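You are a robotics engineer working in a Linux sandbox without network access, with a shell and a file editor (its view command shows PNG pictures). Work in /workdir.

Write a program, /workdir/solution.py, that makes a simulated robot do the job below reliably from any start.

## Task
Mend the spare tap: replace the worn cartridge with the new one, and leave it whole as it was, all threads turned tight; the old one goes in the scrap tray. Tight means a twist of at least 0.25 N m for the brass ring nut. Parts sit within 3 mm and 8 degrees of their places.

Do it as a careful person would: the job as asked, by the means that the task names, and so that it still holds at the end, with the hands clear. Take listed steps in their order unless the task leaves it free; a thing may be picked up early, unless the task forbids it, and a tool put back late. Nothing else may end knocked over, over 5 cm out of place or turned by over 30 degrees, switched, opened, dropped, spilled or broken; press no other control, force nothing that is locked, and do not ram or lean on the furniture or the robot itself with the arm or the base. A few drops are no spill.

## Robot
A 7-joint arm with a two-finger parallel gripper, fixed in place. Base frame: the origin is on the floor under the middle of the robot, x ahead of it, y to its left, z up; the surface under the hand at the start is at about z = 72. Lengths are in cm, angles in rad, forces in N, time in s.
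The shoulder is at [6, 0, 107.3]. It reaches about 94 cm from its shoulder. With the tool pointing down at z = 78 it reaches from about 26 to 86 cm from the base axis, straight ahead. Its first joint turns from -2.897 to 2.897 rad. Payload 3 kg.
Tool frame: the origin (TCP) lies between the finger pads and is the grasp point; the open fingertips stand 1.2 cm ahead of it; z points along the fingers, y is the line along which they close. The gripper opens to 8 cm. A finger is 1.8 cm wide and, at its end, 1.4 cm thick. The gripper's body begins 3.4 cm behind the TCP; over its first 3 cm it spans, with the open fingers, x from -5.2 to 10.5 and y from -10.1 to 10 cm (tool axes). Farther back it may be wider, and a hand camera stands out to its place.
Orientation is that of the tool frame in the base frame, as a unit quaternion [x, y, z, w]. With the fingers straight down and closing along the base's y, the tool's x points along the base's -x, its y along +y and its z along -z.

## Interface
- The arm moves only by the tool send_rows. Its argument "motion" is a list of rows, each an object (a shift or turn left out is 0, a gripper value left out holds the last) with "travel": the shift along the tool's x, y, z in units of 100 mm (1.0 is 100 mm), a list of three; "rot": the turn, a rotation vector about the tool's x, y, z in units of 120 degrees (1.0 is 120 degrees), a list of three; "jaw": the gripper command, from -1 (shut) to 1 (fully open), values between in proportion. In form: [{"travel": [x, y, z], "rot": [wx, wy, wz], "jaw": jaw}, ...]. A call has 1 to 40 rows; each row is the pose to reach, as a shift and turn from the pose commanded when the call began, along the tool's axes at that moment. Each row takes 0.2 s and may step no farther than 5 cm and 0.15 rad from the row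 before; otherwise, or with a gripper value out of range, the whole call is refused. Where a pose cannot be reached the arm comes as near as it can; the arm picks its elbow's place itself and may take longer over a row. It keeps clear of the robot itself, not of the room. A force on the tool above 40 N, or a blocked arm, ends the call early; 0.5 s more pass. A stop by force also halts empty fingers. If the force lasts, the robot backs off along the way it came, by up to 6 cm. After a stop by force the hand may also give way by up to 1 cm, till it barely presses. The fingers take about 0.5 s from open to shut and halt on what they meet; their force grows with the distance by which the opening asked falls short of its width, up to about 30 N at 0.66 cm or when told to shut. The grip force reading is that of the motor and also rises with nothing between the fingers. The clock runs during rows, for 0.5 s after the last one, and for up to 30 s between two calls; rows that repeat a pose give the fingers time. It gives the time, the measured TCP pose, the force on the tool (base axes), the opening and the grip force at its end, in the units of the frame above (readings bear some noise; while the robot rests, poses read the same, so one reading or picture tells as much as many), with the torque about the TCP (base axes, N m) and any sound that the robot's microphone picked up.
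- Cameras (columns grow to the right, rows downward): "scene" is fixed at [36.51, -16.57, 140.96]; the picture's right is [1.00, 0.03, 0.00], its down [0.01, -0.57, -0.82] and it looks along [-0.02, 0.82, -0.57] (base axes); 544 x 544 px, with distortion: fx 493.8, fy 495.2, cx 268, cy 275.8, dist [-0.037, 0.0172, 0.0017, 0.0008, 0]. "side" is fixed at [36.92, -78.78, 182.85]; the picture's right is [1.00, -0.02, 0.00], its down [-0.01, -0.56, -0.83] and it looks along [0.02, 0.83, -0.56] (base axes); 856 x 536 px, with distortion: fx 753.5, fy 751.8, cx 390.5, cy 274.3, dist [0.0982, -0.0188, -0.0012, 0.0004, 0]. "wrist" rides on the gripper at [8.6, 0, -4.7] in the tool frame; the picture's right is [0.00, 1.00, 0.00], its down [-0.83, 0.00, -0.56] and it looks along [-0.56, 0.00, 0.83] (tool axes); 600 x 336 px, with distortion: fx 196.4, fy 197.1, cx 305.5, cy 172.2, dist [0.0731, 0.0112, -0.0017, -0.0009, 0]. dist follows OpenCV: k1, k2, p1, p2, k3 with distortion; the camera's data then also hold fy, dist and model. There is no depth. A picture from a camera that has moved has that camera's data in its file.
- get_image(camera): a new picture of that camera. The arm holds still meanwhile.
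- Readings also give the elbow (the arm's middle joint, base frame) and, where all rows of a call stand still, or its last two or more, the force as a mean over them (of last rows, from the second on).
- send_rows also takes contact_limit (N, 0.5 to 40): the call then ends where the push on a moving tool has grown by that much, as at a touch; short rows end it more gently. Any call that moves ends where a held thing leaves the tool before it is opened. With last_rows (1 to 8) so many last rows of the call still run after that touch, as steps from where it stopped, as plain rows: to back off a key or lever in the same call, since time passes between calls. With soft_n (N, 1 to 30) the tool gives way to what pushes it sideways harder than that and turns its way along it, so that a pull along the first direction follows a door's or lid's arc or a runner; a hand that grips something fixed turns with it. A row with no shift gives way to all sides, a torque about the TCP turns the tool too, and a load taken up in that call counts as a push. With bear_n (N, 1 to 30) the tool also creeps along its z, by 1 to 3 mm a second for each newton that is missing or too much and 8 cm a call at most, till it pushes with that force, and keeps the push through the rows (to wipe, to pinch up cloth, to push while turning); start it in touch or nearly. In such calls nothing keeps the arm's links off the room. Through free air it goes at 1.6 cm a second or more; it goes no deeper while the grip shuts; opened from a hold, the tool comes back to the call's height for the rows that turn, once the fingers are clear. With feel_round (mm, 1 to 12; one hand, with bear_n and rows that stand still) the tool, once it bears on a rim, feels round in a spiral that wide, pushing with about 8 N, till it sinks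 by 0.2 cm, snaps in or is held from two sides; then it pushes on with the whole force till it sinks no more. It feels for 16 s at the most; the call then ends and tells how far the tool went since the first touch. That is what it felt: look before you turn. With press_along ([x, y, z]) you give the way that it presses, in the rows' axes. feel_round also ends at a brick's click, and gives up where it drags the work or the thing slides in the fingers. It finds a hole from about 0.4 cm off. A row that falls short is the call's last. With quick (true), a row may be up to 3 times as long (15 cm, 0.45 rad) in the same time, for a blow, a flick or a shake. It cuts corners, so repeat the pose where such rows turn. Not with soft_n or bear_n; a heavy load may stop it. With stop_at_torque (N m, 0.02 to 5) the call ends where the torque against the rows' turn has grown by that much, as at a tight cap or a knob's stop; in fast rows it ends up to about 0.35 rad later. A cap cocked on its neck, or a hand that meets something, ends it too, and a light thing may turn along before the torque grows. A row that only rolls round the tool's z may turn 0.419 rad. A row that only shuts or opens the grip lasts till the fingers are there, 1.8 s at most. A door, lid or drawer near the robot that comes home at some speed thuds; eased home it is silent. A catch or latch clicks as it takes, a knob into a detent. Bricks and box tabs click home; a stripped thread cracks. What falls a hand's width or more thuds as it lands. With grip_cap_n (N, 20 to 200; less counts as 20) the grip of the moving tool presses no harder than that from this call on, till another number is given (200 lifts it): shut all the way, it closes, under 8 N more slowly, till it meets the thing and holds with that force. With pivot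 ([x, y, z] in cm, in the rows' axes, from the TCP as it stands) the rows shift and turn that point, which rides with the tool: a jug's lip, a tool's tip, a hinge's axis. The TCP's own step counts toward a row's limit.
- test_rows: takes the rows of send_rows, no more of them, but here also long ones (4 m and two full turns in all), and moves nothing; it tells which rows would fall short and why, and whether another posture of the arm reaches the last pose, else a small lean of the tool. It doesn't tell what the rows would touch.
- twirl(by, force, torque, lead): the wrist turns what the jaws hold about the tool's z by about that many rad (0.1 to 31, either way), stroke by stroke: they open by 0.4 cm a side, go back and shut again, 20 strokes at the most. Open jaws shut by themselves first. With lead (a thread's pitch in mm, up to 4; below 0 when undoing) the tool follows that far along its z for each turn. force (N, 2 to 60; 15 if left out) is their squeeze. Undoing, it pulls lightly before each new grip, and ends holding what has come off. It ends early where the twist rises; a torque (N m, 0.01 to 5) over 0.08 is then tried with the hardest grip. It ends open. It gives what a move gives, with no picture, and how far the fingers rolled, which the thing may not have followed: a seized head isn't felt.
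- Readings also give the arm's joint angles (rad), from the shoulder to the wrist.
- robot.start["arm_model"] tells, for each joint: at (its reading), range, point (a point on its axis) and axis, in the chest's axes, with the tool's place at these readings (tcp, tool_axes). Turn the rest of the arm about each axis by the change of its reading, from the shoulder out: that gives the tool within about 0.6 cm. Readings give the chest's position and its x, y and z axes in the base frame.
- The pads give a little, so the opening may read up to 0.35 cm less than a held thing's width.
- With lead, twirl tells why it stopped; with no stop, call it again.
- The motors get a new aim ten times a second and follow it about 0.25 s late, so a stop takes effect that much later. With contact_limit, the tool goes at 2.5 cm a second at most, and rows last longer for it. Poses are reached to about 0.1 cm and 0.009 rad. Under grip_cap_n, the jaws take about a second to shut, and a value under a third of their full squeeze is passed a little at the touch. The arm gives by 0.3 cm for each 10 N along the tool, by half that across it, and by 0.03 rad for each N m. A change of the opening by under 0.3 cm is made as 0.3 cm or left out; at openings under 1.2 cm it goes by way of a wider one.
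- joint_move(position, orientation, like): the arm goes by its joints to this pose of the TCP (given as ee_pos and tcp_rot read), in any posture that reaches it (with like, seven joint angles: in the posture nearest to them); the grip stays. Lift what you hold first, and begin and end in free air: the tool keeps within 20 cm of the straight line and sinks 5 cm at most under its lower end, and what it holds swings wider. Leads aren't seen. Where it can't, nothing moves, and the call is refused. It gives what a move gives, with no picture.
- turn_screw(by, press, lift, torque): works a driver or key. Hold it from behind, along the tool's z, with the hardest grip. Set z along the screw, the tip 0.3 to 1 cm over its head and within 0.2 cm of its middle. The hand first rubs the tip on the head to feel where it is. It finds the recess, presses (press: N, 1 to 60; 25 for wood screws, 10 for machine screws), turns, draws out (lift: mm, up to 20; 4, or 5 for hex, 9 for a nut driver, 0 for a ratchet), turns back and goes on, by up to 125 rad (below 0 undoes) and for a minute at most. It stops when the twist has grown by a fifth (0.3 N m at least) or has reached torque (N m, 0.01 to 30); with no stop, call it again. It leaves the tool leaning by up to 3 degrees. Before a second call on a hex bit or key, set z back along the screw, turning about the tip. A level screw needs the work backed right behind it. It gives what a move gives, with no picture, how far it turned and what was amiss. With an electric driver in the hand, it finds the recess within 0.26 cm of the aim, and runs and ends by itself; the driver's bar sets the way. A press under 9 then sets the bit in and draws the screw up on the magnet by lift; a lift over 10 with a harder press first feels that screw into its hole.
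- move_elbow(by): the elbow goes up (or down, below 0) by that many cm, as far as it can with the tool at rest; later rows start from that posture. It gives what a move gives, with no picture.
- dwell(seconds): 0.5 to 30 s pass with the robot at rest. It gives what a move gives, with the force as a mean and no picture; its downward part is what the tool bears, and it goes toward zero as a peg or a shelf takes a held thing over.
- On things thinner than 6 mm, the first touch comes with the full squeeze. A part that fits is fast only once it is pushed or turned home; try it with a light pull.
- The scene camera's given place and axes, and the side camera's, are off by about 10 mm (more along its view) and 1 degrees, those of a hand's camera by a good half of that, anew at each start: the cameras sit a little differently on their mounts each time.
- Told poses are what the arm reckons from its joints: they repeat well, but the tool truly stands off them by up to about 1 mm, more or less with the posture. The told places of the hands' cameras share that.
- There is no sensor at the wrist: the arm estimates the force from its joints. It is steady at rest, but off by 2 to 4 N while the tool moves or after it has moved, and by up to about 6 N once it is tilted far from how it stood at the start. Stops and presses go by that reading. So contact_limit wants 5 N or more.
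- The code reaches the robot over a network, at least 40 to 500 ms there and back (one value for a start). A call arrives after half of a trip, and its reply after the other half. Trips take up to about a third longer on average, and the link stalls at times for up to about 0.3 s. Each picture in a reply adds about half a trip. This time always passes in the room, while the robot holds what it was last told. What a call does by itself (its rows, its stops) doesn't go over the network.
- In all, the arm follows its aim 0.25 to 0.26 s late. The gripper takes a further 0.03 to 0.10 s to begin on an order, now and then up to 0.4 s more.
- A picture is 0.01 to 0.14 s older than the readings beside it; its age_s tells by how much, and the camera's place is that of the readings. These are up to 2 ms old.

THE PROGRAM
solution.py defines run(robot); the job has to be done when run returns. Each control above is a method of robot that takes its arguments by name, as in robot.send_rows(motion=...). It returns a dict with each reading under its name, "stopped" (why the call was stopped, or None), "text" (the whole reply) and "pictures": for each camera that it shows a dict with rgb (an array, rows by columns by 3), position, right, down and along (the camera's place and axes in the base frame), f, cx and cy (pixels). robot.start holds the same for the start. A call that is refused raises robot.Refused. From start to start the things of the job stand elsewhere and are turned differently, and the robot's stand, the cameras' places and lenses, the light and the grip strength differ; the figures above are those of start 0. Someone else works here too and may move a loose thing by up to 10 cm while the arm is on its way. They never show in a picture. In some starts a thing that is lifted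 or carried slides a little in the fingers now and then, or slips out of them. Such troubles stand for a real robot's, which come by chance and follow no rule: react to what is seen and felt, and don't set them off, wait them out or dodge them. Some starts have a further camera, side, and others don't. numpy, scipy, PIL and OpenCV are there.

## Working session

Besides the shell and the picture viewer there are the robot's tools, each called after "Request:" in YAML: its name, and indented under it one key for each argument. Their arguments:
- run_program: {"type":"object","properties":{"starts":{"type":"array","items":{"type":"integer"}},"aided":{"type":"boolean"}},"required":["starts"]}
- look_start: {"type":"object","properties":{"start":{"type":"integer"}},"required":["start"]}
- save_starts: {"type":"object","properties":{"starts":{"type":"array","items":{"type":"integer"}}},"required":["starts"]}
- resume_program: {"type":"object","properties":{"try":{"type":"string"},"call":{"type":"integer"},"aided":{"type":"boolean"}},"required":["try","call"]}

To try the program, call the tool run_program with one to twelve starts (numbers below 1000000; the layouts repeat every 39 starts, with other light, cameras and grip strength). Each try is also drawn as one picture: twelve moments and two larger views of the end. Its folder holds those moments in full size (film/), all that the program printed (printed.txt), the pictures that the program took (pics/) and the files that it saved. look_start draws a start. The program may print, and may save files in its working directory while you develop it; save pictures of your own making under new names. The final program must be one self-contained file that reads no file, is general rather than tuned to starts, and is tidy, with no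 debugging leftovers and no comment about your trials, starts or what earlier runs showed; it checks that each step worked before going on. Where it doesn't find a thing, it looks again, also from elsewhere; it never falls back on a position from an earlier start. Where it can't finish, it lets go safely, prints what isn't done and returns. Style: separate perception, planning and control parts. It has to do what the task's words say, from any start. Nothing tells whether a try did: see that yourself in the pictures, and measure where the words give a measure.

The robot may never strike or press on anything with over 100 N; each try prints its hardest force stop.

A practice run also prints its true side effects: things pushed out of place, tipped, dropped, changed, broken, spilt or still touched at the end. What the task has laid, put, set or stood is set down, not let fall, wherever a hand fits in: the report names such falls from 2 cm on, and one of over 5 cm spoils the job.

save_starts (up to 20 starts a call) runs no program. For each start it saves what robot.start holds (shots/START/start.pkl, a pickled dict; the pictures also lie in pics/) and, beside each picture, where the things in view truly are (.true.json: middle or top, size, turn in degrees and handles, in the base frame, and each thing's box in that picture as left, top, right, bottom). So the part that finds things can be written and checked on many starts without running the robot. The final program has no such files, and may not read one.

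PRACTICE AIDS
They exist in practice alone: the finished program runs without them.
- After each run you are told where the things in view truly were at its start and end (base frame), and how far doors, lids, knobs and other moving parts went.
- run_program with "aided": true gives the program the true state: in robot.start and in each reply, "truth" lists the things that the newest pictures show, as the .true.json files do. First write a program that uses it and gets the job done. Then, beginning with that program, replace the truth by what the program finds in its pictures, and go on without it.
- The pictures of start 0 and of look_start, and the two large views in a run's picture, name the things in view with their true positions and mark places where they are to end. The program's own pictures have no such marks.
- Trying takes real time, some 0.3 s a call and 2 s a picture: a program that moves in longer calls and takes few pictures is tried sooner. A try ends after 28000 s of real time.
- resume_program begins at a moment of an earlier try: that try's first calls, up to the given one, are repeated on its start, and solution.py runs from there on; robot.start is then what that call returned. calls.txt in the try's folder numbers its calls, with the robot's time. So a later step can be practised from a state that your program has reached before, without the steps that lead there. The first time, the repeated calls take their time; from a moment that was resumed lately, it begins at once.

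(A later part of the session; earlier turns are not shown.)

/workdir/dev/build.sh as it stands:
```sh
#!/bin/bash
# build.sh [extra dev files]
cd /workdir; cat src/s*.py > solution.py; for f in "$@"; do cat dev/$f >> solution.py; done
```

View /workdir/v/m252.png

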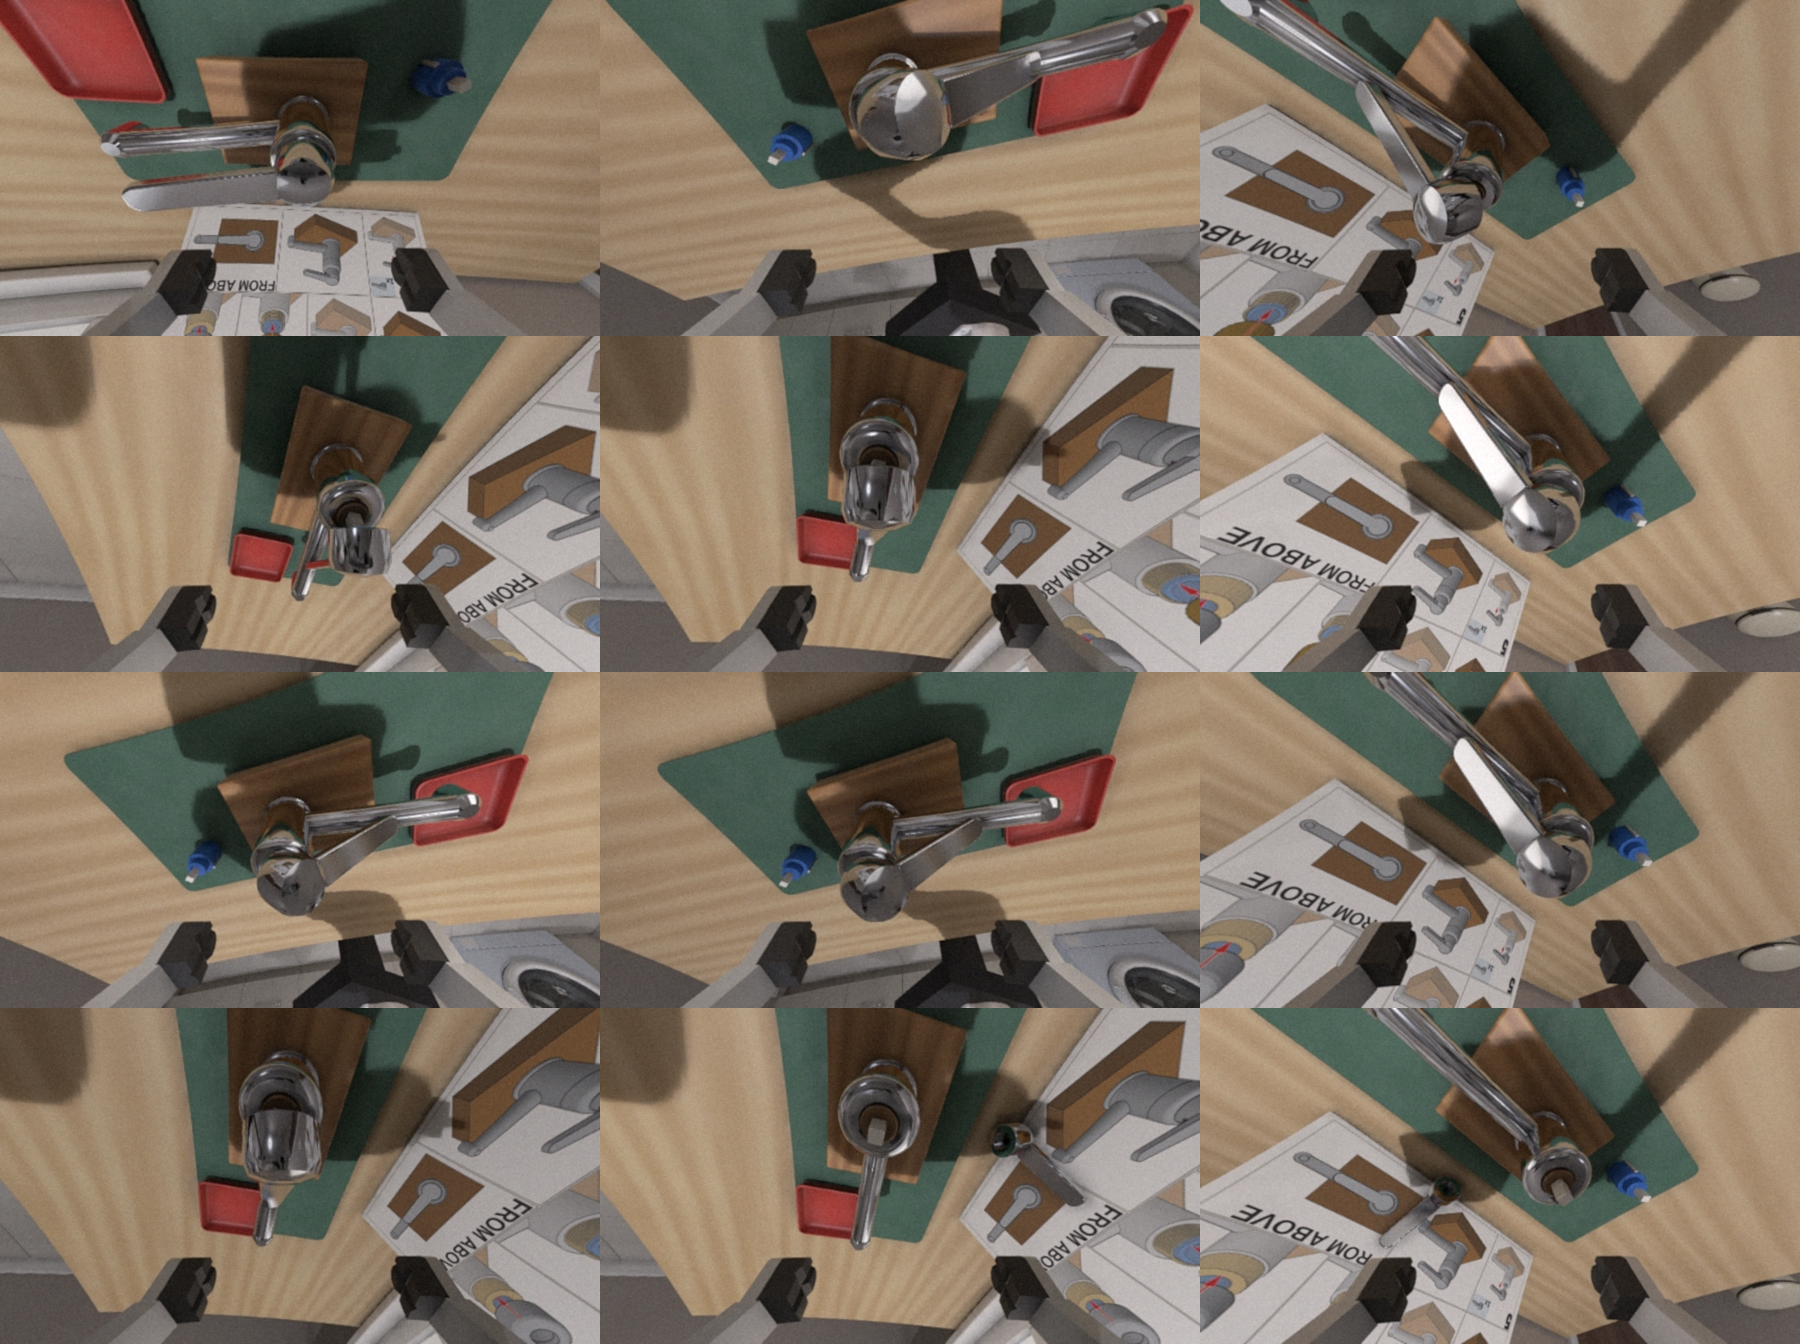

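```bash
cd /workdir && cat src/s6_job.py
```

```text
class Job:
    """The steps of the repair."""

    def __init__(self, robot):
        self.arm = Arm(robot)
        self.scout = Scout(self.arm)
        self.engaged = THREAD

    @property
    def scene(self):
        return self.scout.scene

    def see_through(self, step, part):
        """Repeats a step till it tells that it is done, finding the part again whenever it gets lost."""
        for _ in range(ATTEMPTS):
            try:
                if step(part):
                    return
            except Lost as lost:
                self.recover(part, lost)
        raise Trouble(f"the {part.name} would not go where it should")

    def recover(self, part, lost):
        """Looks for a part; one that isn't seen nearby is first taken to have fallen back onto the tap."""
        self.withdraw()
        if part in self.scene.stack:
            self.scene.stack.remove(part)
        if self.scout.locate(part, lost.near):
            return
        if not lost.not_on_tap:
            self.scene.stack.append(part)
        elif not self.scout.locate(part, lost.near, far=True):
            raise Trouble(f"the {part.name} could not be found")

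    def withdraw(self):
        self.arm.follow([backed(self.arm.stance, 3), drawn_in(backed(self.arm.stance, APPROACH))], CARRY_PACE)
        if self.arm.opening < OPEN - 0.3:
            self.arm.jaws(OPEN)

    def ready(self, part):
        """The way to take a part for fitting, if it stands ready for that."""
        if part in self.scene.loose and (part is not NEW or self.scene.rib_seen):
            return fitting_load(part, self.scene)
        return None

    def set_aside(self, part):
        """Gets a part off the tap and upright where it can be taken for fitting."""
        if part in self.scene.stack:
            self.take_off(part)
            self.put_down(parking_spots(part, self.scene, self.arm.pose.p))
        elif not self.ready(part):
            self.stand_up(part)
        return self.ready(part) is not None

    def scrap(self, part):
        """Tells whether a part lies in the tray, or else takes it there; from the tap it goes round the spout."""
        self.scout.measure_tray()
        if self.scene.in_tray(part):
            return True
        if part in self.scene.stack:
            self.take_off(part)
            self.scout.travel(np.r_[self.scene.bench.tap.world([3, -10.5, 7]), self.arm.stance[3:]])
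            self.put_down(tray_spots(self.scene))
        elif not self.carry(part, tray_spots(self.scene), upright=False):
            self.stand_up(part)
        return False

    def install(self, part):
        """Puts a part on the tap and makes it fast; one that won't go is set aside and measured anew."""
        arm, load = self.arm, self.ready(part)
        if load is None:
            self.set_aside(part)
            return False
        self.scout.measure_tap()
        self.pick(load)
        if not self.insert(part, fitting_stance(part, load.grip, self.scene)):
            self.pull_free()
            self.put_down(parking_spots(part, self.scene, arm.pose.p))
            raise Lost(self.scene.loose[part].p)
        self.scene.stack.append(part)
        fast = self.screw_down() if part is NUT else self.press_home(part)
        self.withdraw()
        return fast

    def take_off(self, part):
        """Takes a part off the tap; one that has fallen back onto it may be perched above its seat."""
        arm, scene = self.arm, self.scene
        self.scout.measure_tap()
        loads = [from_above(part, hold) for hold in (part.hold, *part.other_holds) if hold.x == 0]
        stance = fitting_stance(part, loads[0].grip, scene)
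        if part is NUT:
            stance[3] += wrist_angle(stance) - 95
        self.scout.travel(stance)
        for perch in (0, 1.3, 2.6, 0):
            arm.feel(raised(stance, perch), limit=8, pace=0.8)
            if arm.close_on(*loads):
                break
        else:
            raise Lost(stance[:3], not_on_tap=True)
        if part is NUT:
            self.unscrew()
        self.pull_free()
        scene.stack.remove(part)

    def pull_free(self):
        """Lifts the held part a little and checks that it rises without the tap coming along."""
        arm, low = self.arm, self.arm.stance
        for _ in range(3):
            arm.follow([raised(low, 0.9)], 0.3)
            if arm.force[2] < -8:
                break
            if arm.stance[2] > low[2] + 0.6:
                return
        arm.feel(low)
        arm.let_go(OPEN)
        raise Lost(low[:3])

    def on_thread(self):
        """Whether the held nut withstands a light pull; if not, it stays lifted."""
        arm, low = self.arm, self.arm.stance
        if arm.feel(raised(low, 0.8), pace=0.1) or arm.stance[2] > low[2] + 0.4:
            return False
        arm.follow([low], TOUCH_PACE)
        return True

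    def unscrew(self):
        """Turns the held nut back, stroke by stroke, till a light pull lifts it.

        At the thread's start it may bind; then the stroke ends, lest the tap turn along, and a short
        turn the other way eases it.
        """
        arm, load = self.arm, self.arm.load
        for _ in range(12):
            if self.engaged < -40 and not self.on_thread():
                return
            if arm.wrist < 0:
                arm.let_go(6.5)
                arm.roll(arm.wrist - 109, 0, 22)
                if not arm.close_on(load):
                    raise Lost(arm.pose.p)
            guard = {"stop_at_torque": 0.3} if self.engaged < 150 else {}
            stroke = min(arm.wrist + 200, 290)
            turned = arm.roll(stroke, THREAD_LEAD, 15, **guard)
            if turned < stroke - 60:
                turned += arm.roll(-30, THREAD_LEAD, 15)
            self.engaged -= turned
        arm.let_go(OPEN)
        raise Trouble("the ring nut would not come off")

    def pick(self, load):
        """Takes up a loose part, looking again on the way down in case it has been moved."""
        arm, part = self.arm, load.part
        stance = stance_of(self.scene.loose[part] @ load.grip)
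        self.scout.travel(backed(stance, APPROACH))
        if load.opening < OPEN:
            arm.jaws(load.opening)
        just_clear = 2.0 - load.grip.local(part.fine.points)[:, 2].min()
        for back in (APPROACH, min(just_clear, APPROACH - 1.5)):
            arm.follow([backed(stance, back)], CARRY_PACE)
            self.scout.confirm(part)
        arm.feel(stance, limit=8, pace=0.6)
        if np.linalg.norm(arm.pose.p - stance[:3]) > 0.5 or not arm.close_on(load):
            raise Lost(arm.pose.p)
        del self.scene.loose[part]

    def stand_up(self, part):
        """Brings a loose part nearer to upright at a bare spot; if it is hemmed in, room is made first.

        Half hidden, it may have been seen wrongly, so in the end its pose doesn't bar the way to its neighbours.
        """
        middle, neighbours = self.scene.loose[part].world(part.centre), self.scene.neighbours(part)
        if self.carry(part, parking_spots(part, self.scene, middle), upright=True):
            return
        if self.clear_away(neighbours, middle):
            raise Lost(middle)
        push = self.nudge(part)
        if not push.any():
            del self.scene.loose[part]
            self.clear_away(neighbours, middle)
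        raise Lost(middle + push)

    def carry(self, part, spots, upright):
        """Takes a part to one of the spots by the best way that the arm can follow; tells whether there was one."""
        arm, scene = self.arm, self.scene
        relief, left_behind = Relief(scene), Relief(scene, part)
        ways = (islice(shifts(part, scene, spots, upright, range(0, 360, step)), 20) for step in (15, 4))
        for load, options in chain.from_iterable(ways):
            pick = stance_of(scene.loose[part] @ load.grip)
            there = [*relief.route(arm.stance, backed(pick, APPROACH), OPEN, None), pick]
            for landing in options if arm.can_follow(there) else []:
                if arm.can_follow([*there, *left_behind.route(pick, landing.stance, load.width, load), landing.stance]):
                    self.pick(load)
                    self.land(landing)
                    return True
        return False

    def clear_away(self, parts, place):
        """Carries one of these parts well away from a place; tells whether any was tried."""
        for part in parts:
            spots = [spot for spot in parking_spots(part, self.scene, place) if np.linalg.norm(spot - place) > 16]
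            try:
                if self.carry(part, spots, upright=True):
                    return True
            except Lost as lost:
                self.recover(part, lost)
                return True
        return False

    def nudge(self, part):
        """Pushes a part towards open ground with the shut fingers, if there is a way; gives the push."""
        arm, scene = self.arm, self.scene
        for first, last in nudges(part, scene):
            above = backed(first, APPROACH)
            if arm.can_follow([*Relief(scene).route(arm.stance, above, OPEN, None), first, last]):
                self.scout.travel(above)
                arm.jaws(0)
                arm.follow([above], CARRY_PACE)
                if arm.feel(first, limit=8, pace=0.6):
                    arm.feel(last, limit=14)
                return (last - first)[:3]
        return np.zeros(3)

    def put_down(self, spots):
        """Sets the held part down at the first of the spots that will do, without tilting it."""
        arm, scene = self.arm, self.scene
        azimuths = scene.bench.mat.yaw + np.array([0, 180, -90, -45])
        azimuths = azimuths[np.argsort(np.abs(wrap(azimuths - arm.stance[3])))]
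        options = list(landings(arm.load, stance_of(arm.load.grip)[4], azimuths, spots, scene, Relief(scene)))
        if not options:
            raise Trouble(f"there is no room to put the {arm.load.part.name} down")
        self.land(min(options, key=lambda landing: landing.drop))

    def land(self, landing):
        """Lowers the held part till it touches, lets it go and sees how it has come to rest."""
        arm, load = self.arm, self.arm.load
        self.scout.travel(landing.stance)
        arm.feel(raised(landing.stance, -1.2 if landing.drop < 0.1 else 0))
        arm.let_go(opening_for(load.width))
        self.scene.laid[load.part] = landing.pose
        if landing.pose.tilt > 2 or landing.drop > 0.3 or load.part is NEW:
            raise Lost(landing.pose.world(load.part.centre))
        self.scene.loose[load.part] = standing(landing.pose.p, landing.pose.yaw)
        self.withdraw()
        self.scout.confirm(load.part)

    def insert(self, part, home):
        """Lowers the held part onto the tap, feeling for the way in; tells whether it went down.

        A nut that has slid in the fingers seems to stop short, so there a light pull decides.
        """
        arm = self.arm
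        rest = raised(home, THREAD_LEAD * THREAD / 360) if part is NUT else home
        self.scout.travel(rest)
        arm.sounds.clear()
        arm.feel(raised(rest, -0.6))
        if arm.stance[2] < rest[2] + 0.4 or (part is NUT and self.on_thread()):
            return True
        arm.send([{}] * 3, bear_n=8, feel_round=4)
        return arm.stance[2] < rest[2] + (0.4 if part is NUT else 0.8)

    def press_home(self, part):
        """Pushes a part onto its seat and lets go; the dome and the lever must be heard to snap in."""
        arm = self.arm
        arm.send([{}] * 10, bear_n=16, soft_n=3)
        if part is not NEW and not arm.heard("snap"):
            arm.send([{}] * 10, bear_n=30, soft_n=3)
        arm.let_go(opening_for(arm.load.width))
        return part is NEW or arm.heard("snap")

    def screw_down(self):
        """Runs the nut down most of its thread, then tightens it; tells whether both worked."""
        arm, load = self.arm, from_above(NUT, NUT.hold)
        arm.let_go(OPEN)
        self.scout.measure_tap()
        stance = fitting_stance(NUT, load.grip, self.scene)
        self.scout.travel(stance)
        arm.feel(raised(stance, THREAD_LEAD * THREAD / 360), limit=8, pace=0.8)
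        self.engaged = 0.0
        for _ in range(3):
            self.engaged += arm.twirl(THREAD - 60 - self.engaged)
            if self.engaged > THREAD - 180:
                return self.tighten(load)
        return False

    def tighten(self, load):
        """Turns the nut on in small steps till the torque is well over that of the empty hand.

        A torque that lasts need not be as high as a peak, for the whole tap may slide round under it.
        """
        arm = self.arm
        for _ in range(3):
            arm.roll(arm.wrist + 100, 0, 22)
            empty = np.mean([arm.inch_round() for _ in range(10)])
            if not arm.close_on(load):
                return False
            twists, tight = [], False
            while not tight and len(twists) < 80:
                twists.append(arm.inch_round() - empty)
                tight = any(sum(twists[-count:]) / count >= least for count, least in TIGHT.items())
            self.engaged = min(self.engaged + 2 * len(twists), THREAD)
            arm.let_go(OPEN)
            if tight:
                print(f"The ring nut took a twist of about {max(np.convolve(twists, [0.5, 0.5])):.2f} N m.")
                return True
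        return False

    def stand_clear(self):
        """Sets down whatever is still held and lifts the hand away from the work."""
        arm = self.arm
        if arm.load:
            try:
                self.put_down(parking_spots(arm.load.part, self.scene, arm.pose.p))
            except (Trouble, Lost):
                if arm.load:
                    arm.feel(raised(arm.stance, TABLE_Z - arm.stance[2]))
        arm.let_go(OPEN)
        if self.scene:
            self.withdraw()
            self.scout.travel(downward(self.scene.bench.tap.world([0, -14, 32]), self.scene.bench.tap.yaw - 90))


def run(robot):
    job = Job(robot)
    steps = [(f"take off the {part.name}", job.set_aside, part) for part in (LEVER, DOME, NUT)]
    steps += [("put the worn cartridge in the scrap tray", job.scrap, WORN)]
    steps += [(f"fit the {part.name}", job.install, part) for part in (NEW, NUT, DOME, LEVER)]
    try:
        job.scout.survey()
        while steps:
            job.see_through(*steps[0][1:])
            print("Done:", steps.pop(0)[0])
    except Exception as trouble:
        print(f"Stopped: {trouble}. Not done:", "; ".join(step[0] for step in steps))
    try:
        job.stand_clear()
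    except (Trouble, Lost, robot.Refused) as trouble:
        print(f"The hand could not be taken clear: {trouble}")
```

```bash
cd /workdir && ls dev; cat dev/proxy.py; cat src/s5*.py | sed -n '/^class Scout/,$p'
```

```text
a1.py
a2.py
alib.py
ba.py
bind.py
build.sh
cal.pkl
col.py
dl.py
drop.py
drop2.py
drop3.py
e1.py
e10.py
e11.py
e12.py
e13.py
e14.py
e15.py
e16.py
e17.py
e2.py
e3.py
e4.py
e5.py
e6.py
e7.py
e8.py
e9.py
ed.py
exp_head.py
falls.py
far.py
far2.py
far3.py
fit0.py
keep_solution.py
ld.py
lg.sh
mk.sh
mont.py
near.py
near2.py
near3.py
near4.py
ov0.py
ov1.py
ov2.py
proxy.py
reach.py
resume.cfg
resume.py
resume1007.py
resume148.py
sm.sh
t1.py
t10.py
t11.py
t12.py
t13.py
t14.py
t15.py
t16.py
t17.py
t18.py
t19.py
t2.py
t20.py
t21.py
t22.py
t23.py
t24.py
t3.py
t30.py
t31.py
t32.py
t33.py
t34.py
t35.py
t36.py
t37.py
t38.py
t39.py
t4.py
t40.py
t41.py
t5.py
t6.py
t7.py
t8.py
t9.py
tight.py
tq.pkl
tq.py
tq2.py
tq3.py
tq4.py
tz.py
tz.sh
unused.py
us.py
v1037.png
x0.npy
xlib.py


# ---- development recorder ----
import pickle, traceback, time as _time, builtins, sys
np.set_printoptions(precision=2, suppress=True, linewidth=200)
_log = open('log.txt', 'w')
def log(*a): builtins.print(*a, file=_log, flush=True)
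NAMES = {LEVER: 'chrome lever', DOME: 'chrome dome', NUT: 'brass ring nut', WORN: 'worn cartridge', NEW: 'new cartridge'}
MID = {LEVER: [4.05, 0, 2.15], DOME: [0, 0, 1.3], NUT: [0, 0, .95], WORN: [0.1, 0, 3.45], NEW: [0.1, 0, 3.45]}
class Proxy:
    def __init__(s, robot):
        s.robot, s.start, s.Refused, s.truth, s.n, s.k, s.job = robot, robot.start, robot.Refused, {}, 0, 0, None
        s.last = robot.start; s.see(robot.start)
    def see(s, rep):
        t = rep.get('truth') or []
        for th in (t['things'] if isinstance(t, dict) else t): s.truth['floor' if 'top' in th else th['name']] = th
    def __getattr__(s, name):
        def call(**kw):
            who = '<'.join([f.name for f in traceback.extract_stack()[::-1] if f.name not in ('call', 'send', 'follow', 'picture', 'view', '<listcomp>', 'wrapped', 'view_from', 'cross', 'views_round')][:3])
            s.k += 1; rep = getattr(s.robot, name)(**kw); s.see(rep)
            if name == 'get_image':
                pc = rep['pictures'][kw['camera']]; f = 'p%03d_%s' % (s.n, who.split('<')[0]); s.n += 1
                open(f + '.png', 'wb').write(cv2.imencode('.png', pc['rgb'][..., ::-1])[1].tobytes())
                a = s.job.arm
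                pickle.dump({'pic': {k: v for k, v in pc.items() if k != 'rgb'}, 'ee': a.pose.p, 'R': a.pose.R, 'w': a.opening, 'truth': dict(s.truth)}, open(f + '.pkl', 'wb'))
                log('%3d     pic' % s.k, f)
            elif name == 'test_rows': log('%3d     test' % s.k, rep['text'].split('(')[0][:24], rep['text'].partition('(')[2][:50])
            else:
                P = Pose(np.array(rep['ee_pos'], float), Rotation.from_quat(rep['tcp_rot']).as_matrix()); q7 = np.degrees(rep['joint angles'][6]); st = stance_of(P, q7)
                sc = s.job.scene; loc = sc.bench.tap.local(P.p) + [0, 0, 73] if sc else P.p
                extra = [t for t in rep['text'].split('\n')[7:] if not t.startswith(('joint', 'elbow', 'chest', 'stopped', 'mean', 'grasp_f', 'stops so far'))]
                h = ''; ld = s.job.arm.load
                if ld and NAMES[ld.part] in s.truth and 'truth' in rep:
                    t = s.truth[NAMES[ld.part]]; h = 'off%s tilt %d' % (P.local(t['centre']) - ld.grip.local(MID[ld.part]), t['tilt'])
                log('%3d t%.0f %-28s n%d %s %s q3 %.0f q7 %.0f F%s w %.2f' % (s.k, rep['time_s'], who, len(kw.get('motion', [])), loc, np.round(st[3:]).astype(int), np.degrees(rep['joint angles'][2]), q7, np.round(rep['ft_force']).astype(int), rep['gripper_width']), h, 'Tz %.2f' % rep['wrist_torque'][2] if 'tighten' in who or 'unscrew' in who else '', (rep.get('stopped') or '')[:60], extra or '')
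            return rep
        return call
def _trace(cls, name, show):
    inner = getattr(cls, name)
    def wrapped(self, *a, **k):
        t0 = _time.process_time()
        try: out = inner(self, *a, **k)
        except Lost as e: log('      ##', name, 'LOST', e.near); raise
        log('      ##', name, show(self, out, *a), '%.1fs' % (_time.process_time() - t0)); return out
    setattr(cls, name, wrapped)
def _part(sc, part):
    P = sc.loose.get(part); t = PX.truth.get(NAMES[part])
    if P is None: return part.name + ' not loose'
    s = '%s at %s yaw %.0f tilt %.0f' % (part.name, sc.bench.tap.local(P.p), P.yaw, P.tilt)
    if t and AIDED: s += ' | err %s yaw %.0f tilt %d' % (P.world(MID[part]) - t['centre'], wrap(P.yaw - t['yaw'] + (90 if part in (NEW, WORN) else 0)) * part.keyed, t['tilt'])
    return s
def _tap(sc):
    t = PX.truth.get('spare tap'); T = sc.bench.tap; s = 'tap %s yaw %.1f' % (T.p, T.yaw)
    if t and AIDED: s += ' | err %s %.1f' % ((T.p - t['centre'] + 5.25 * heading(t['yaw']))[:2], wrap(T.yaw - t['yaw']))
    return s
_trace(Scout, 'confirm', lambda s, o, part: _part(s.scene, part))
_trace(Scout, 'locate', lambda s, o, part, *a: _part(s.scene, part) + ' rib %s' % s.scene.rib_seen)
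_trace(Scout, 'look_round', lambda s, o, part, *a: 'support %.1f tilt %.0f' % (o[1].support, o[1].pose.tilt))
_trace(Scout, 'measure_tap', lambda s, o: _tap(s.scene))
_trace(Scout, 'survey', lambda s, o: '%s mount %s bare %d; %s rib %s' % (_tap(s.scene), s.mount, len(s.scene.bare), _part(s.scene, NEW), s.scene.rib_seen))
for _n in ('set_aside', 'scrap', 'install'): _trace(Job, _n, lambda s, o, part: '======== %s %s' % (part.name, o))
_fa = find_again
def find_again(*a):
    o = _fa(*a); log('      ## find_again support %.1f moved %s' % (o.support, o.pose.p - a[3].p)); return o
_init = Job.__init__
def _job(self, robot): robot.job = self; _init(self, robot)
Job.__init__ = _job
_run = run
def run(robot):
    global PX, AIDED
    PX = Proxy(robot); AIDED = bool(PX.truth)
    try: _run(PX)
    except Exception: log(traceback.format_exc()); raise
    finally:
        for k in list(NAMES.values()) + ['spare tap']: log(PX.truth.get(k))
_st = Job.see_through
def _see_through(self, *a):
    try: return _st(self, *a)
    except Trouble: raise
    except Exception: log(traceback.format_exc()); raise
Job.see_through = _see_through
_trace(Job, 'clear_away', lambda s, o, parts, at: '%s %s LOST?' % ([p.name for p in parts], o))
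class Scout:
    """Takes the hand's camera round and keeps the scene up to date."""

    def __init__(self, arm):
        self.arm, self.mount, self.wood, self.scene = arm, np.zeros(6), None, None
        self.found_unmoved = None

    def travel(self, goal):
        """Goes round everything to over `goal`; a contorted arm is first put right, high up."""
        arm = self.arm
        if arm.contorted and not arm.load:
            self.cross(overhead(azimuth_of(arm.pose.p - SHOULDER)))
            arm.straighten()
        self.cross(goal)

    def cross(self, goal):
        """Follows a route to over `goal`; held up on the way, it tries again from higher up."""
        arm, relief = self.arm, Relief(self.scene)
        pace = CARRY_PACE if arm.load else FREE_PACE
        for _ in range(3):
            if arm.follow(relief.route(arm.stance, goal, arm.opening, arm.load), pace):
                return
            goal = raised(goal, 3)
            arm.follow([drawn_in(raised(arm.stance, 3))], CARRY_PACE)
            if arm.contorted:
                arm.straighten()
        raise Trouble("the arm was held up on its way")

    def view(self):
        return View(self.arm.picture(), self.mount, map(self.arm.pose.world, fingers(self.arm.opening)))

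    def view_from(self, point, azimuth):
        self.travel(downward(point, azimuth))
        return self.view()

    def graded(self, views, part):
        """The views, made ready for finding this part."""
        scene = self.scene
        fixtures = [cloud[::7] for cloud in scene.fixtures()] + [scene.bench.tap.world(TAP_TOP)]
        for view in views:
            grade_colours(view, self.wood, scene.bench, fixtures, scene.clouds(part))
        return views

    def find_mat(self):
        """Rough poses of the mat: from where the hand is, and then from a look all round."""
        arm = self.arm
        views = [View(arm.picture("scene")), self.view()]
        yield search_mat(views, arm.pose.p)
        for bearing in (25, 55, 85):
            stance = overhead(bearing)
            arm.follow([raised(arm.stance, max(stance[2] - arm.stance[2], 0)), stance], FREE_PACE)
            views.append(self.view())
        yield search_mat(views, overhead(55)[:3])

    def survey(self):
        """Measures the bench and the camera's mount, and finds the new cartridge."""
        for mat in self.find_mat():
            views = mat and self.measure_bench(mat)
            if views:
                break
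        else:
            raise Trouble("the tap was not found")
        bench = self.scene.bench
        self.wood = wood_colour(views[0], bench.mat)
        self.scene.bare = [spot for spot in bench.mat.world(TABLE_SPOTS) if is_bare(views, self.wood, spot)]
        self.scene.bare += list(bench.mat.world(MAT_SPOTS))
        place = bench.mat.world([-16, 0, 0])
        sighting = find_part(NEW, self.graded(views, NEW), bench, place, 13)
        if sighting.credible and find_rib(views, sighting.pose.p) is not None:
            self.record(NEW, sighting.pose, views)
        elif not (self.locate(NEW, sighting.pose.p if sighting.credible else place)
                  or self.locate(NEW, place, far=True)):
            raise Trouble("the new cartridge was not found")

    def measure_bench(self, mat):
        """Looks at the mat from several sides; gives the views if they show it and the block."""
        def set_up(mat, block):
            self.scene = Scene(Bench(mat, block, mat @ standing(TRAY_ON_MAT, 0)))

        set_up(mat, mat.shifted(MAT.height * UP))
        views = []
        for *point, azimuth in SURVEY:
            tap = self.scene.bench.tap
            views.append(self.view_from(tap.world(point), tap.yaw + azimuth))
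            if len(views) == 1:
                mat, mat_fit = search_slab(views[0], MAT, mat, views[0].green, 8, 10)
                block, block_fit = search_slab(views[0], BLOCK, mat.shifted(MAT.height * UP), 1 - views[0].green, 8, 14)
                if min(mat_fit, block_fit) < 0.25:
                    return None
                set_up(mat, block)
        fitted = fit_slabs(views, [MAT, BLOCK], [mat, block], self.mount, True)
        if fitted is None:
            return None
        set_up(*fitted[0])
        self.mount = fitted[1]
        return views

    def measure_tap(self):
        """Finds the tap anew, for it slides on the mat while it is worked on."""
        bench = self.scene.bench
        for point, reach, twist in (([0, 0, 23], 1.6, 20), ([0, -8, 27], 11, 20), ([0, -6, 30], 5, 70)):
            view = self.view_from(bench.tap.world(point), bench.tap.yaw - 90)
            block, fit = search_slab(view, BLOCK, bench.block, 1 - view.green, reach, twist)
            fitted = fit > 0.25 and fit_slabs([view], [BLOCK], [block], self.mount, False)
            if fitted:
                bench.block = fitted[0][0]
                return
        raise Trouble("the tap could not be measured")

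    def measure_tray(self):
        bench = self.scene.bench
        for point in ([-5, -3, 25], [-5, -8, 32]):
            view = self.view_from(bench.tray.world(point), bench.mat.yaw - 90)
            tray, fit = search_slab(view, TRAY, bench.tray, view.red, 11, 20)
            if fit > 0.3:
                bench.tray = tray
                return
        raise Trouble("the scrap tray was not found")

    def record(self, part, pose, views):
        """Notes where a part lies; the new cartridge's turn counts as known only once its rib was seen."""
        self.scene.loose[part] = self.scene.as_laid(part, pose)
        if part is NEW:
            rib = find_rib(views, pose.p) if pose.tilt < 5 else None
            if rib is None and pose.tilt < 5:
                rib = find_rib(views + self.views_round(pose.p, aside=13), pose.p)
            self.scene.rib_seen = rib is not None
            if self.scene.rib_seen:
                self.scene.loose[part] = standing(pose.p, rib)

    def views_round(self, point, aside=0):
        """Views of a place from three sides; with the hand `aside`, from farther out and between those."""
        tap = self.scene.bench.tap.p
        point = at_height(point, tap[2] + (22.5 if np.linalg.norm((point - tap)[:2]) < 22 else 17))
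        azimuths = azimuth_of(point - SHOULDER) + WRIST_ZERO - np.array([84, -36, -156])
        return [self.view_from(point + aside * heading(azimuth + 95), azimuth)
                for azimuth in azimuths[::1 if self.arm.wrist > -36 else -1]]

    def look_round(self, part, point):
        """Looks at a place from three sides; gives the views and what they show of the part."""
        views = self.graded(self.views_round(point), part)
        return views, find_part(part, views, self.scene.bench, point, 12)

    def locate(self, part, near, far=False):
        """Searches the table for a part around a point, or `far` and wide; tells whether it was found."""
        before = self.scene.loose.pop(part, None)
        places = self.scene.bench.mat.world(lattice(span(36, 18), [-27, -10, 7], [0.0]))
        distances = np.linalg.norm((places - near)[:, :2], axis=1)
        for point in places[np.argsort(distances)] if far else [near]:
            views, sighting = self.look_round(part, point)
            middle = sighting.pose.world(part.centre)
            if sighting.credible and np.linalg.norm((middle - point)[:2]) > 5:
                views, sighting = self.look_round(part, middle)
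            if sighting.credible and self.scene.bench.within(sighting.pose.p):
                self.record(part, sighting.pose, views)
                if before and np.linalg.norm(before.p - sighting.pose.p) < 0.5:
                    self.found_unmoved = self.scene.loose[part]
                return True
        return False

    def confirm(self, part):
        """Checks from where the hand is that a part lies as thought, unless a single view can't be trusted to."""
        pose = self.scene.loose[part]
        if blends_in(part, pose) or pose is self.found_unmoved:
            return
        sighting = find_again(part, self.graded([self.view()], part)[0], self.scene.bench, pose)
        moved = np.linalg.norm(sighting.pose.p - pose.p) > (1.1 if part is LEVER else 0.8)
        turned = pose.tilt < 5 and abs(wrap(sighting.pose.yaw - pose.yaw)) > 3.5
        if moved or turned or not sighting.credible:
            print(f"The {part.name} is not seen where it was.")
            raise Lost(pose.world(part.centre))
```

```bash
cd /workdir && dev/build.sh proxy.py && cat src/s4_plan.py
```

```text
class Scene:
    """What is known: the bench, the parts on the tap, the poses of those that lie about and how they were laid."""

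    def __init__(self, bench):
        self.bench = bench
        self.stack = [WORN, NUT, DOME, LEVER]
        self.loose, self.laid = {}, {}
        self.bare = []
        self.rib_seen = False

    def home(self, part):
        return self.bench.tap @ standing(part.seat * UP, part.key or 0.0)

    def as_laid(self, part, pose):
        """On its rim a ring looks alike from both ends, so it is taken to point the way that it was laid."""
        on_rim = not part.keyed and abs(pose.tilt - 90) < 30
        if on_rim and self.laid.get(part, pose).R[:, 2] @ pose.R[:, 2] < -0.7:
            return pose @ Pose(2 * part.centre, turn([1, 0, 0], 180))
        return pose

    def fixtures(self):
        return [self.bench.tap.world(TAP_BODY), self.bench.tap.world(SPOUT), self.bench.mat.world(LEAFLET)]

    def clouds(self, without=None):
        poses = {**{part: self.home(part) for part in self.stack}, **self.loose}
        return [pose.world(part.fine.points) for part, pose in poses.items() if part is not without]

    def neighbours(self, part):
        """The other parts that lie within a hand's reach of this one, outside the tray."""
        middle = self.loose[part].world(part.centre)
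        return [other for other, pose in self.loose.items() if other is not part and not self.in_tray(other)
                and np.linalg.norm((pose.world(other.coarse.points) - middle)[:, :2], axis=1).min() < 7]

    def roofed(self, part):
        """Whether the spout or another part juts out over this one, so that it can't be lifted."""
        points = self.loose[part].world(part.coarse.points)
        others = np.vstack([self.bench.tap.world(SPOUT), *self.clouds(part)])
        roof = KDTree(others[others[:, 2] > points[:, 2].max(), :2])
        return (roof.query(points[:, :2])[0] < 0.2).mean() > 0.08

    def in_tray(self, part):
        return part in self.loose and TRAY.inset(self.bench.tray.local(self.loose[part].world(part.centre))) > 1.5


# ----------------------------------------------------------------------------------------------
# Planning
#
# A stance is a pose of the tool as six numbers: x, y, z, the azimuth of the camera's side of the
# hand, the pitch that lifts the camera, and the roll. A grip is the tool's pose in a part's frame.
# ----------------------------------------------------------------------------------------------

SHOULDER = np.array([6.0, 0.0, 107.3])
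WRIST_BACK, WRIST_ASIDE, ARM_LENGTH = 21.0, 8.8, 71.6
WRIST_ZERO, WRIST_LOW, WRIST_HIGH = 184.0, -184.0, 114.0
OPEN = 8.0
CLEARANCE = 2.5
APPROACH = 7.0
GREATEST_DROP = 1.6
NUDGE_SEARCHES = ((1.4, 0.0), (2.8, 0.8), (2.8, -0.8))  # how far a push may be raised, and how far off its line it is
TABLE_SPOTS = lattice([-2.0, -13, 9, -24, 20], [-19.5, -27.0], [0.0])
MAT_SPOTS = np.array([[-21.0, -7, 0], [-21, 2, 0], [-17, -8.5, 0]])


def tool_axes(angles):
    return Rotation.from_euler("ZYX", np.multiply(angles, [1, -1, 1]) + [0, 0, 180], degrees=True).as_matrix()


def frame_of(stance):
    return Pose(stance[:3], tool_axes(stance[3:]))


def stance_of(pose, wrist=(WRIST_LOW + WRIST_HIGH) / 2):
    """The stance for a pose, wound so that the wrist's last joint comes nearest to `wrist`."""
    azimuth, pitch, roll = Rotation.from_matrix(pose.R).as_euler("ZYX", degrees=True)
    near = azimuth_of(pose.p - SHOULDER) + WRIST_ZERO - wrist
    return np.r_[pose.p, near + wrap(azimuth - near), -pitch, wrap(roll - 180)]


def downward(point, azimuth):
    return stance_of(Pose(point, tool_axes([azimuth, 0, 0])))


def overhead(bearing):
    """A stance high over the table, at this bearing from the shoulder."""
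    return downward(SHOULDER + 55 * heading(bearing) + 3 * UP, bearing + WRIST_ZERO)


def backed(stance, by):
    """The stance drawn back along the tool."""
    return stance - np.r_[by * frame_of(stance).R[:, 2], 0, 0, 0]


def raised(stance, by):
    return stance + np.r_[by * UP, 0, 0, 0]


def spaced(stances, shift, angle, most=None):
    """Stances evenly along a way, from end to end, at most this far apart or at `most` so many."""
    change = np.abs(np.diff(stances, axis=0))
    steps = np.maximum(np.linalg.norm(change[:, :3], axis=1) / shift, change[:, 3:].sum(1) / angle)
    marks = np.r_[0, np.cumsum(steps + 1e-6)]
    even = np.linspace(0, marks[-1], min(int(np.ceil(marks[-1])) + 1, most or np.inf))
    return np.column_stack([np.interp(even, marks, column) for column in np.transpose(stances)])


def wrist_angle(stance):
    return azimuth_of(stance[:3] - SHOULDER) + WRIST_ZERO - stance[3]


def overstretch(stance):
    """How much longer the arm would have to be for this stance."""
    along = frame_of(stance).R[:, 2]
    to_shoulder = SHOULDER - stance[:3] + WRIST_BACK * along
    aside = to_shoulder - (to_shoulder @ along) * along
    return np.linalg.norm(to_shoulder - WRIST_ASIDE * unit(aside)) - ARM_LENGTH


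def reachable(stance, spare=0.5):
    return overstretch(stance) < -spare and WRIST_LOW < wrist_angle(stance) < WRIST_HIGH


def approachable(stance, spare):
    """Whether the arm gets along the tool's axis to a stance with this much length to spare."""
    return reachable(stance, spare) and reachable(backed(stance, APPROACH), spare)


def drawn_in(stance):
    """The stance, brought towards the robot as far as needed to reach it."""
    for _ in range(3):
        stance = stance - np.r_[max(overstretch(stance), 0) * heading(azimuth_of(stance[:3] - SHOULDER)), 0, 0, 0]
    return stance


class Relief:
    """The heights of everything on the table: `tight` as they are, `wide` with room all round.

    `gaps` tells how far it is from each place to the nearest thing that stands there.
    """

    CELL, HALF = 0.25, 60.0

    def __init__(self, scene, without=None):
        self.frame = scene.bench.mat
        steps = span(self.HALF, self.CELL)
        heights = scene.bench.ground(self.frame.world(lattice(steps, steps, [0.0]))).reshape(len(steps), -1)
        points = np.vstack(scene.fixtures() + scene.clouds(without))
        np.maximum.at(heights, self.cells(points), points[:, 2])
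        self.tight, self.wide = (cv2.dilate(heights, disc(size)) for size in (5, 15))
        self.gaps = self.CELL * cv2.distanceTransform((heights < MAT_Z + 0.5).astype(np.uint8), cv2.DIST_L2, 5)

    def cells(self, points):
        local = np.clip(self.frame.local(points)[..., :2], -self.HALF, self.HALF)
        index = np.rint((local + self.HALF) / self.CELL).astype(int)
        return index[..., 0], index[..., 1]

    def rise(self, stances, body, heights):
        """How far the tool must rise from each stance for the body to be clear of the heights."""
        stances = np.atleast_2d(stances)
        points = body @ tool_axes(stances[:, 3:]).transpose(0, 2, 1) + stances[:, None, :3]
        return (heights[self.cells(points)] - points[..., 2]).max(1)

    def route(self, start, goal, opening, load):
        """Stances that lead from `start` to over `goal`, clear of everything; a load is kept low.

        The hand stands upright for any larger turn, which keeps the wrist from its limits.
        """
        body, level = hand(opening), max(start[2], goal[2])
        if load:
            body, level = np.vstack([body, load.points]), min(start[2], goal[2])
        corners = [start, goal]
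        if abs(goal[3] - start[3]) > 30:
            corners[1:1] = [np.r_[stance[:4], 0, 0] for stance in corners]
        way = spaced(corners, 1.0, 4.0)
        way[:, 2] = level
        way = np.vstack([way, goal])
        for _ in range(2):
            way = np.array([drawn_in(stance) for stance in way])
            way[:, 2] += np.maximum(self.rise(way, body, self.wide) + CLEARANCE, 0)
        way[:-1, 2] = maximum_filter1d(way[:-1, 2], 3)
        return way


@dataclass(eq=False)
class Load:
    """A part and how the fingers take it: the grip, its width there and the opening to come in with."""

    part: Part
    grip: Pose
    width: float
    opening: float = OPEN

    @property
    def points(self):
        return self.grip.local(self.part.coarse.points)


def from_above(part, hold, side=0):
    return Load(part, hold.grip(tool_axes([side, 0, 0])), hold.width)


def opening_for(width):
    return min(width + 3.1, OPEN)


def with_room(load, pose, relief):
    """The load with an opening that lets the hand come along its own axis and close on it, or None."""
    stance, points = stance_of(pose @ load.grip), load.grip.local(load.part.fine.points)
    backs = np.linspace(0, APPROACH, 5)
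    if gap_to_hand(points, load.width + 0.7) < 0.05:
        return None
    for opening in (opening_for(load.width), load.width + 1.4):
        if (relief.rise([backed(stance, by) for by in backs], hand(opening, load.width), relief.tight).max() <= 0
                and min(gap_to_hand(points + by * UP, opening) for by in backs) > 0.25):
            return replace(load, opening=opening)
    return None


def fitting_load(part, scene):
    """The best way to take a part that stands upright for fitting, or None if there is none."""
    pose = scene.loose[part]
    if pose.tilt > 5 or scene.roofed(part):
        return None
    options = []
    for side in part.sides:
        load = from_above(part, part.hold, side)
        pick, fit = stance_of(pose @ load.grip), fitting_stance(part, load.grip, scene)
        if reachable(pick) and abs(wrist_angle(fit)) < 125:
            turned = 0 if part.keyed else abs(wrap(side))
            options.append((abs(wrist_angle(pick)) + abs(wrist_angle(fit)) + 2 * turned, side, load))
    relief = Relief(scene, part)
    return next(filter(None, (with_room(load, pose, relief) for *_, load in sorted(options))), None)


def fitting_stance(part, grip, scene):
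    """Where the tool stands when the part, held in this grip, is home."""
    home = scene.home(part)
    if not part.keyed:
        home = standing(home.p, scene.bench.tap.yaw - 90 - grip.yaw)
    return stance_of(home @ grip)


def parking_spots(part, scene, near):
    """Bare places with room for the part, the handiest first: near, off the mat and not by the table's edge."""
    def cost(spot):
        depth = scene.bench.mat.local(spot)[1]
        return np.linalg.norm((spot - near)[:2]) + 15 * (depth > -12) + 30 * (depth < -22)

    others = np.vstack(scene.clouds(part) + scene.fixtures()[:2])
    return sorted((spot for spot in scene.bare if reachable(downward(spot + 4 * UP, 0), 2.0)
                   and np.linalg.norm((others - spot)[:, :2], axis=1).min() > part.radius + 3.5), key=cost)


def tray_spots(scene):
    return list(scene.bench.tray.world([[0, 0, 0], [0, -1, 0], [1, -1, 0], [0, -2, 0]]))


@dataclass
class Landing:
    """Where to let a part go: the stance, the part's pose there and how far it is off the ground."""

    stance: np.ndarray
    pose: Pose
    drop: float


def landings(load, pitch, azimuths, spots, scene, relief):
    """Ways to set down a held part with the tool at this pitch, in the order of the spots."""
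    points, body = load.points, hand(opening_for(load.width), load.width)
    for spot, azimuth in product(spots, azimuths):
        axes = tool_axes([azimuth, pitch, 0])
        point = spot - axes @ load.grip.local(load.part.centre)
        stance = stance_of(Pose(at_height(point, scene.bench.ground(spot) - (points @ axes[2]).min()), axes))
        on_the_level = relief.rise(stance, points, relief.tight)[0] < 0.05
        drop = max(relief.rise(stance, body, relief.tight)[0] + 0.1, 0)
        stance = raised(stance, drop)
        if on_the_level and drop < GREATEST_DROP and approachable(stance, 1 + abs(pitch) / 20):
            yield Landing(stance, frame_of(stance) @ load.grip.inverse(), drop)


def any_grips(part, pose, sides):
    """Ways to take a part as it lies, from these sides of it, each with its stance and how far it stops short.

    What is just out of reach can still be taken with the very tips of the fingers.
    """
    all_axes = tool_axes(lattice(sides, np.arange(-180, 180, 7.5), [0]))
    for hold, axes in product(part.other_holds, all_axes):
        grip = hold.grip(axes)
        tool = pose @ grip
        if tool.R[2, 2] < -0.35 and abs(tool.R[2, 1]) < 0.45:
            stance = stance_of(tool)
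            short = np.clip(overstretch(stance) + 0.3, 0, 0.9)
            if approachable(stance := backed(stance, short), 0.0):
                yield Load(part, grip.shifted(-short * grip.R[:, 2]), hold.width), stance, short


def tilt_cost(part, before, after):
    """How good it is to leave a part at this tilt; None if it would be no use."""
    if after <= part.steady:
        return 60 * after / part.steady
    if before > 115 and 75 <= after <= 92:
        return 200 + abs(after - 85)
    return 400 + abs(after - before) if abs(after - before) < 16 else None


def leads_on(before, after):
    """Whether a move brings a part nearer to standing: to a new place or turn at the least.

    On its side, the part must point where the wrist can go to stand it up.
    """
    anew = np.linalg.norm(after.p - before.p) > 5 or before.R[:, 2] @ after.R[:, 2] < 0.85
    handy = after.tilt > 120 or -140 < wrist_angle(downward(after.p, azimuth_of(after.R[:, 2]))) < 80
    return after.tilt < 60 or (anew and handy)


def shifts(part, scene, spots, upright, sides):
    """Ways to move a part to one of the spots, the best first, as (load, landings).

    If it is to be `upright`, the hand pitches between taking it and setting it down. One that
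    lies on its head gets only as far as its side in one go.
    """
    if scene.roofed(part):
        return
    pose, relief = scene.loose[part], Relief(scene, part)
    pitches = np.arange(-30, 86, 7.5)
    ups = tool_axes(lattice([0], pitches, [0]))[:, 2]
    options = []
    for load, pick, short in any_grips(part, pose, sides):
        effort = 0.5 * abs(pick[4]) + 3 * abs(pick[5]) + 0.05 * abs(wrist_angle(pick)) + 200 * short
        effort += np.sum((load.grip.p - part.centre) ** 2) + 3 * max(overstretch(pick) + 6, 0)
        heights, tilts = load.points @ ups.T, np.degrees(np.arccos(np.clip(ups @ load.grip.R[2], -1, 1)))
        for pitch, tilt, top_heavy in zip(pitches, tilts, heights.mean(0) - heights.min(0)):
            cost = tilt_cost(part, pose.tilt, tilt) if upright else 3 * min(tilt, abs(tilt - 90))
            if cost is not None:
                cost += effort + 10 * top_heavy + 0.3 * abs(pitch) + 2 * max(pitch - 60, 0)
                options.append((cost, load, pitch))
    roomy = {}
    for _, load, pitch in sorted(options, key=lambda option: option[0]):
        if load not in roomy:
            roomy[load] = with_room(load, pose, relief)
        if roomy[load]:
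            turns = [15, 180, -15, 45] if pitch > 10 else [-90, -45, -135, 180, 0, 45]
            found = landings(load, pitch, scene.bench.mat.yaw + np.array(turns), spots, scene, relief)
            found = list(islice((each for each in found if leads_on(pose, each.pose) or not upright), 15))
            if found:
                yield roomy[load], sorted(found, key=lambda landing: round(landing.drop, 1))[:4]


def pushes(points, bench, relief):
    """Level shifts that take these points into the open and within reach, the best first."""
    def gaps(push):
        return relief.gaps[relief.cells(points + push)]

    def worth(push):
        over = [downward(points.mean(0) + push + 2 * UP, azimuth) for azimuth in range(0, 360, 15)]
        room = (relief.rise(over, PALM, relief.tight) <= 0).mean()
        return min(gaps(push).min(), 5) + min(gaps(push).mean(), 7) + 15 * room - max(overstretch(over[0]) + 6, 0)

    def free(push):
        on_the_way = np.linspace(0.1, 1, 10)[:, None, None] * push
        return (gaps(on_the_way).min() >= min(gaps(0).min() - 0.3, 0.5) and bench.within(points + push, 5).all()
                and bench.ground(points + on_the_way).mean(1).max() < bench.ground(points).mean() + 0.05)

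    options = (length * heading(azimuth) for length in (3, 6, 9) for azimuth in range(0, 360, 15))
    return sorted(filter(free, options), key=worth, reverse=True)


def nudges(part, scene):
    """Ways to push a part that can't be gripped with the shut fingers, as the first and last stance.

    Where they can't get behind its middle, a push at its far end swings it round.
    """
    pose, relief, body = scene.loose[part], Relief(scene, part), hand(0)
    points, backs = pose.world(part.coarse.points), np.linspace(0, APPROACH, 5)
    aims = pose.world([part.centre + [x, 0, 0] for x in sorted({hold.x for hold in part.other_holds})])
    for (most_lift, aside), push, aim in product(NUDGE_SEARCHES, pushes(points, scene.bench, relief), aims):
        way, across = unit(push), np.cross(UP, unit(push))
        in_line = points[np.abs((points - aim) @ across) < 1.5]
        behind = (aim - in_line) @ way
        underside = in_line[behind > behind.max() - 0.5, 2].min()
        rear = at_height(aim + aside * across - behind.max() * way, max(points[:, 2].min() + 1.5, underside - 0.5))
        highest = min(rear[2] + most_lift, in_line[:, 2].max() + 0.4)
        leads = [lead for lead in (1.3, 1.7, 2.4, 3.3) if relief.tight[relief.cells(rear - lead * way)] < highest - 1.4]
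        for pitch, lead, side in product((0, 20, -20, 40), leads, (0, 180, 90, -90, 45, -45, 135, -135)):
            first = stance_of(Pose(rear - lead * way, tool_axes([azimuth_of(way) + side, pitch, 0])))
            along = first + np.outer(np.linspace(0, 1, 8), np.r_[push + (lead - 1.2) * way, 0, 0, 0])
            lift = relief.rise([*along, *(backed(first, by) for by in backs)], body, relief.tight).max() + 0.2
            first, last = raised(first, lift), raised(along[-1], lift)
            if (first[2] < highest and approachable(first, 0.7) and reachable(last)
                    and min(gap_to_hand(frame_of(first).local(points) + by * UP, 0) for by in backs) > 0.3):
                yield first, last
                break
```

Request:
run_program:
  starts: [252]
  aided: true

```text
start 252: the program ran to its end; ended at 491 s after 228 calls; force stops 0; side effects: none; picture: runs/095_start252/film.png
truly, at the start (base frame, cm): new cartridge middle [41.4, 68.1, 76.5], turned -5.0 degrees; chrome dome middle [54.8, 60.5, 85.5], turned -45.0 degrees; chrome lever middle [57.7, 57.6, 89.0], turned -45.0 degrees; scrap tray top [65.8, 41.0, 73.4], turned -45.0 degrees
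truly, at the end (base frame, cm): chrome dome middle [54.8, 60.5, 85.5], turned -178.0 degrees; chrome lever middle [57.6, 57.6, 89.0], turned -45.0 degrees; worn cartridge middle [65.7, 41.1, 76.9], turned 0.0 degrees; scrap tray top [65.7, 41.0, 73.4], turned -45.0 degrees; spare tap middle [58.5, 56.8, 79.3], turned -45.0 degrees; green work board middle [56.2, 59.1, 72.5], turned -45.0 degrees; scrap tray middle [65.7, 41.0, 74.1], turned -45.0 degrees
Done: take off the lever
Done: take off the dome
Done: take off the ring nut
Done: put the worn cartridge in the scrap tray
Done: fit the new cartridge
The ring nut took a twist of about 0.57 N m.
Done: fit the ring nut
The dome is not seen where it was.
Done: fit the dome
Done: fit the lever
```

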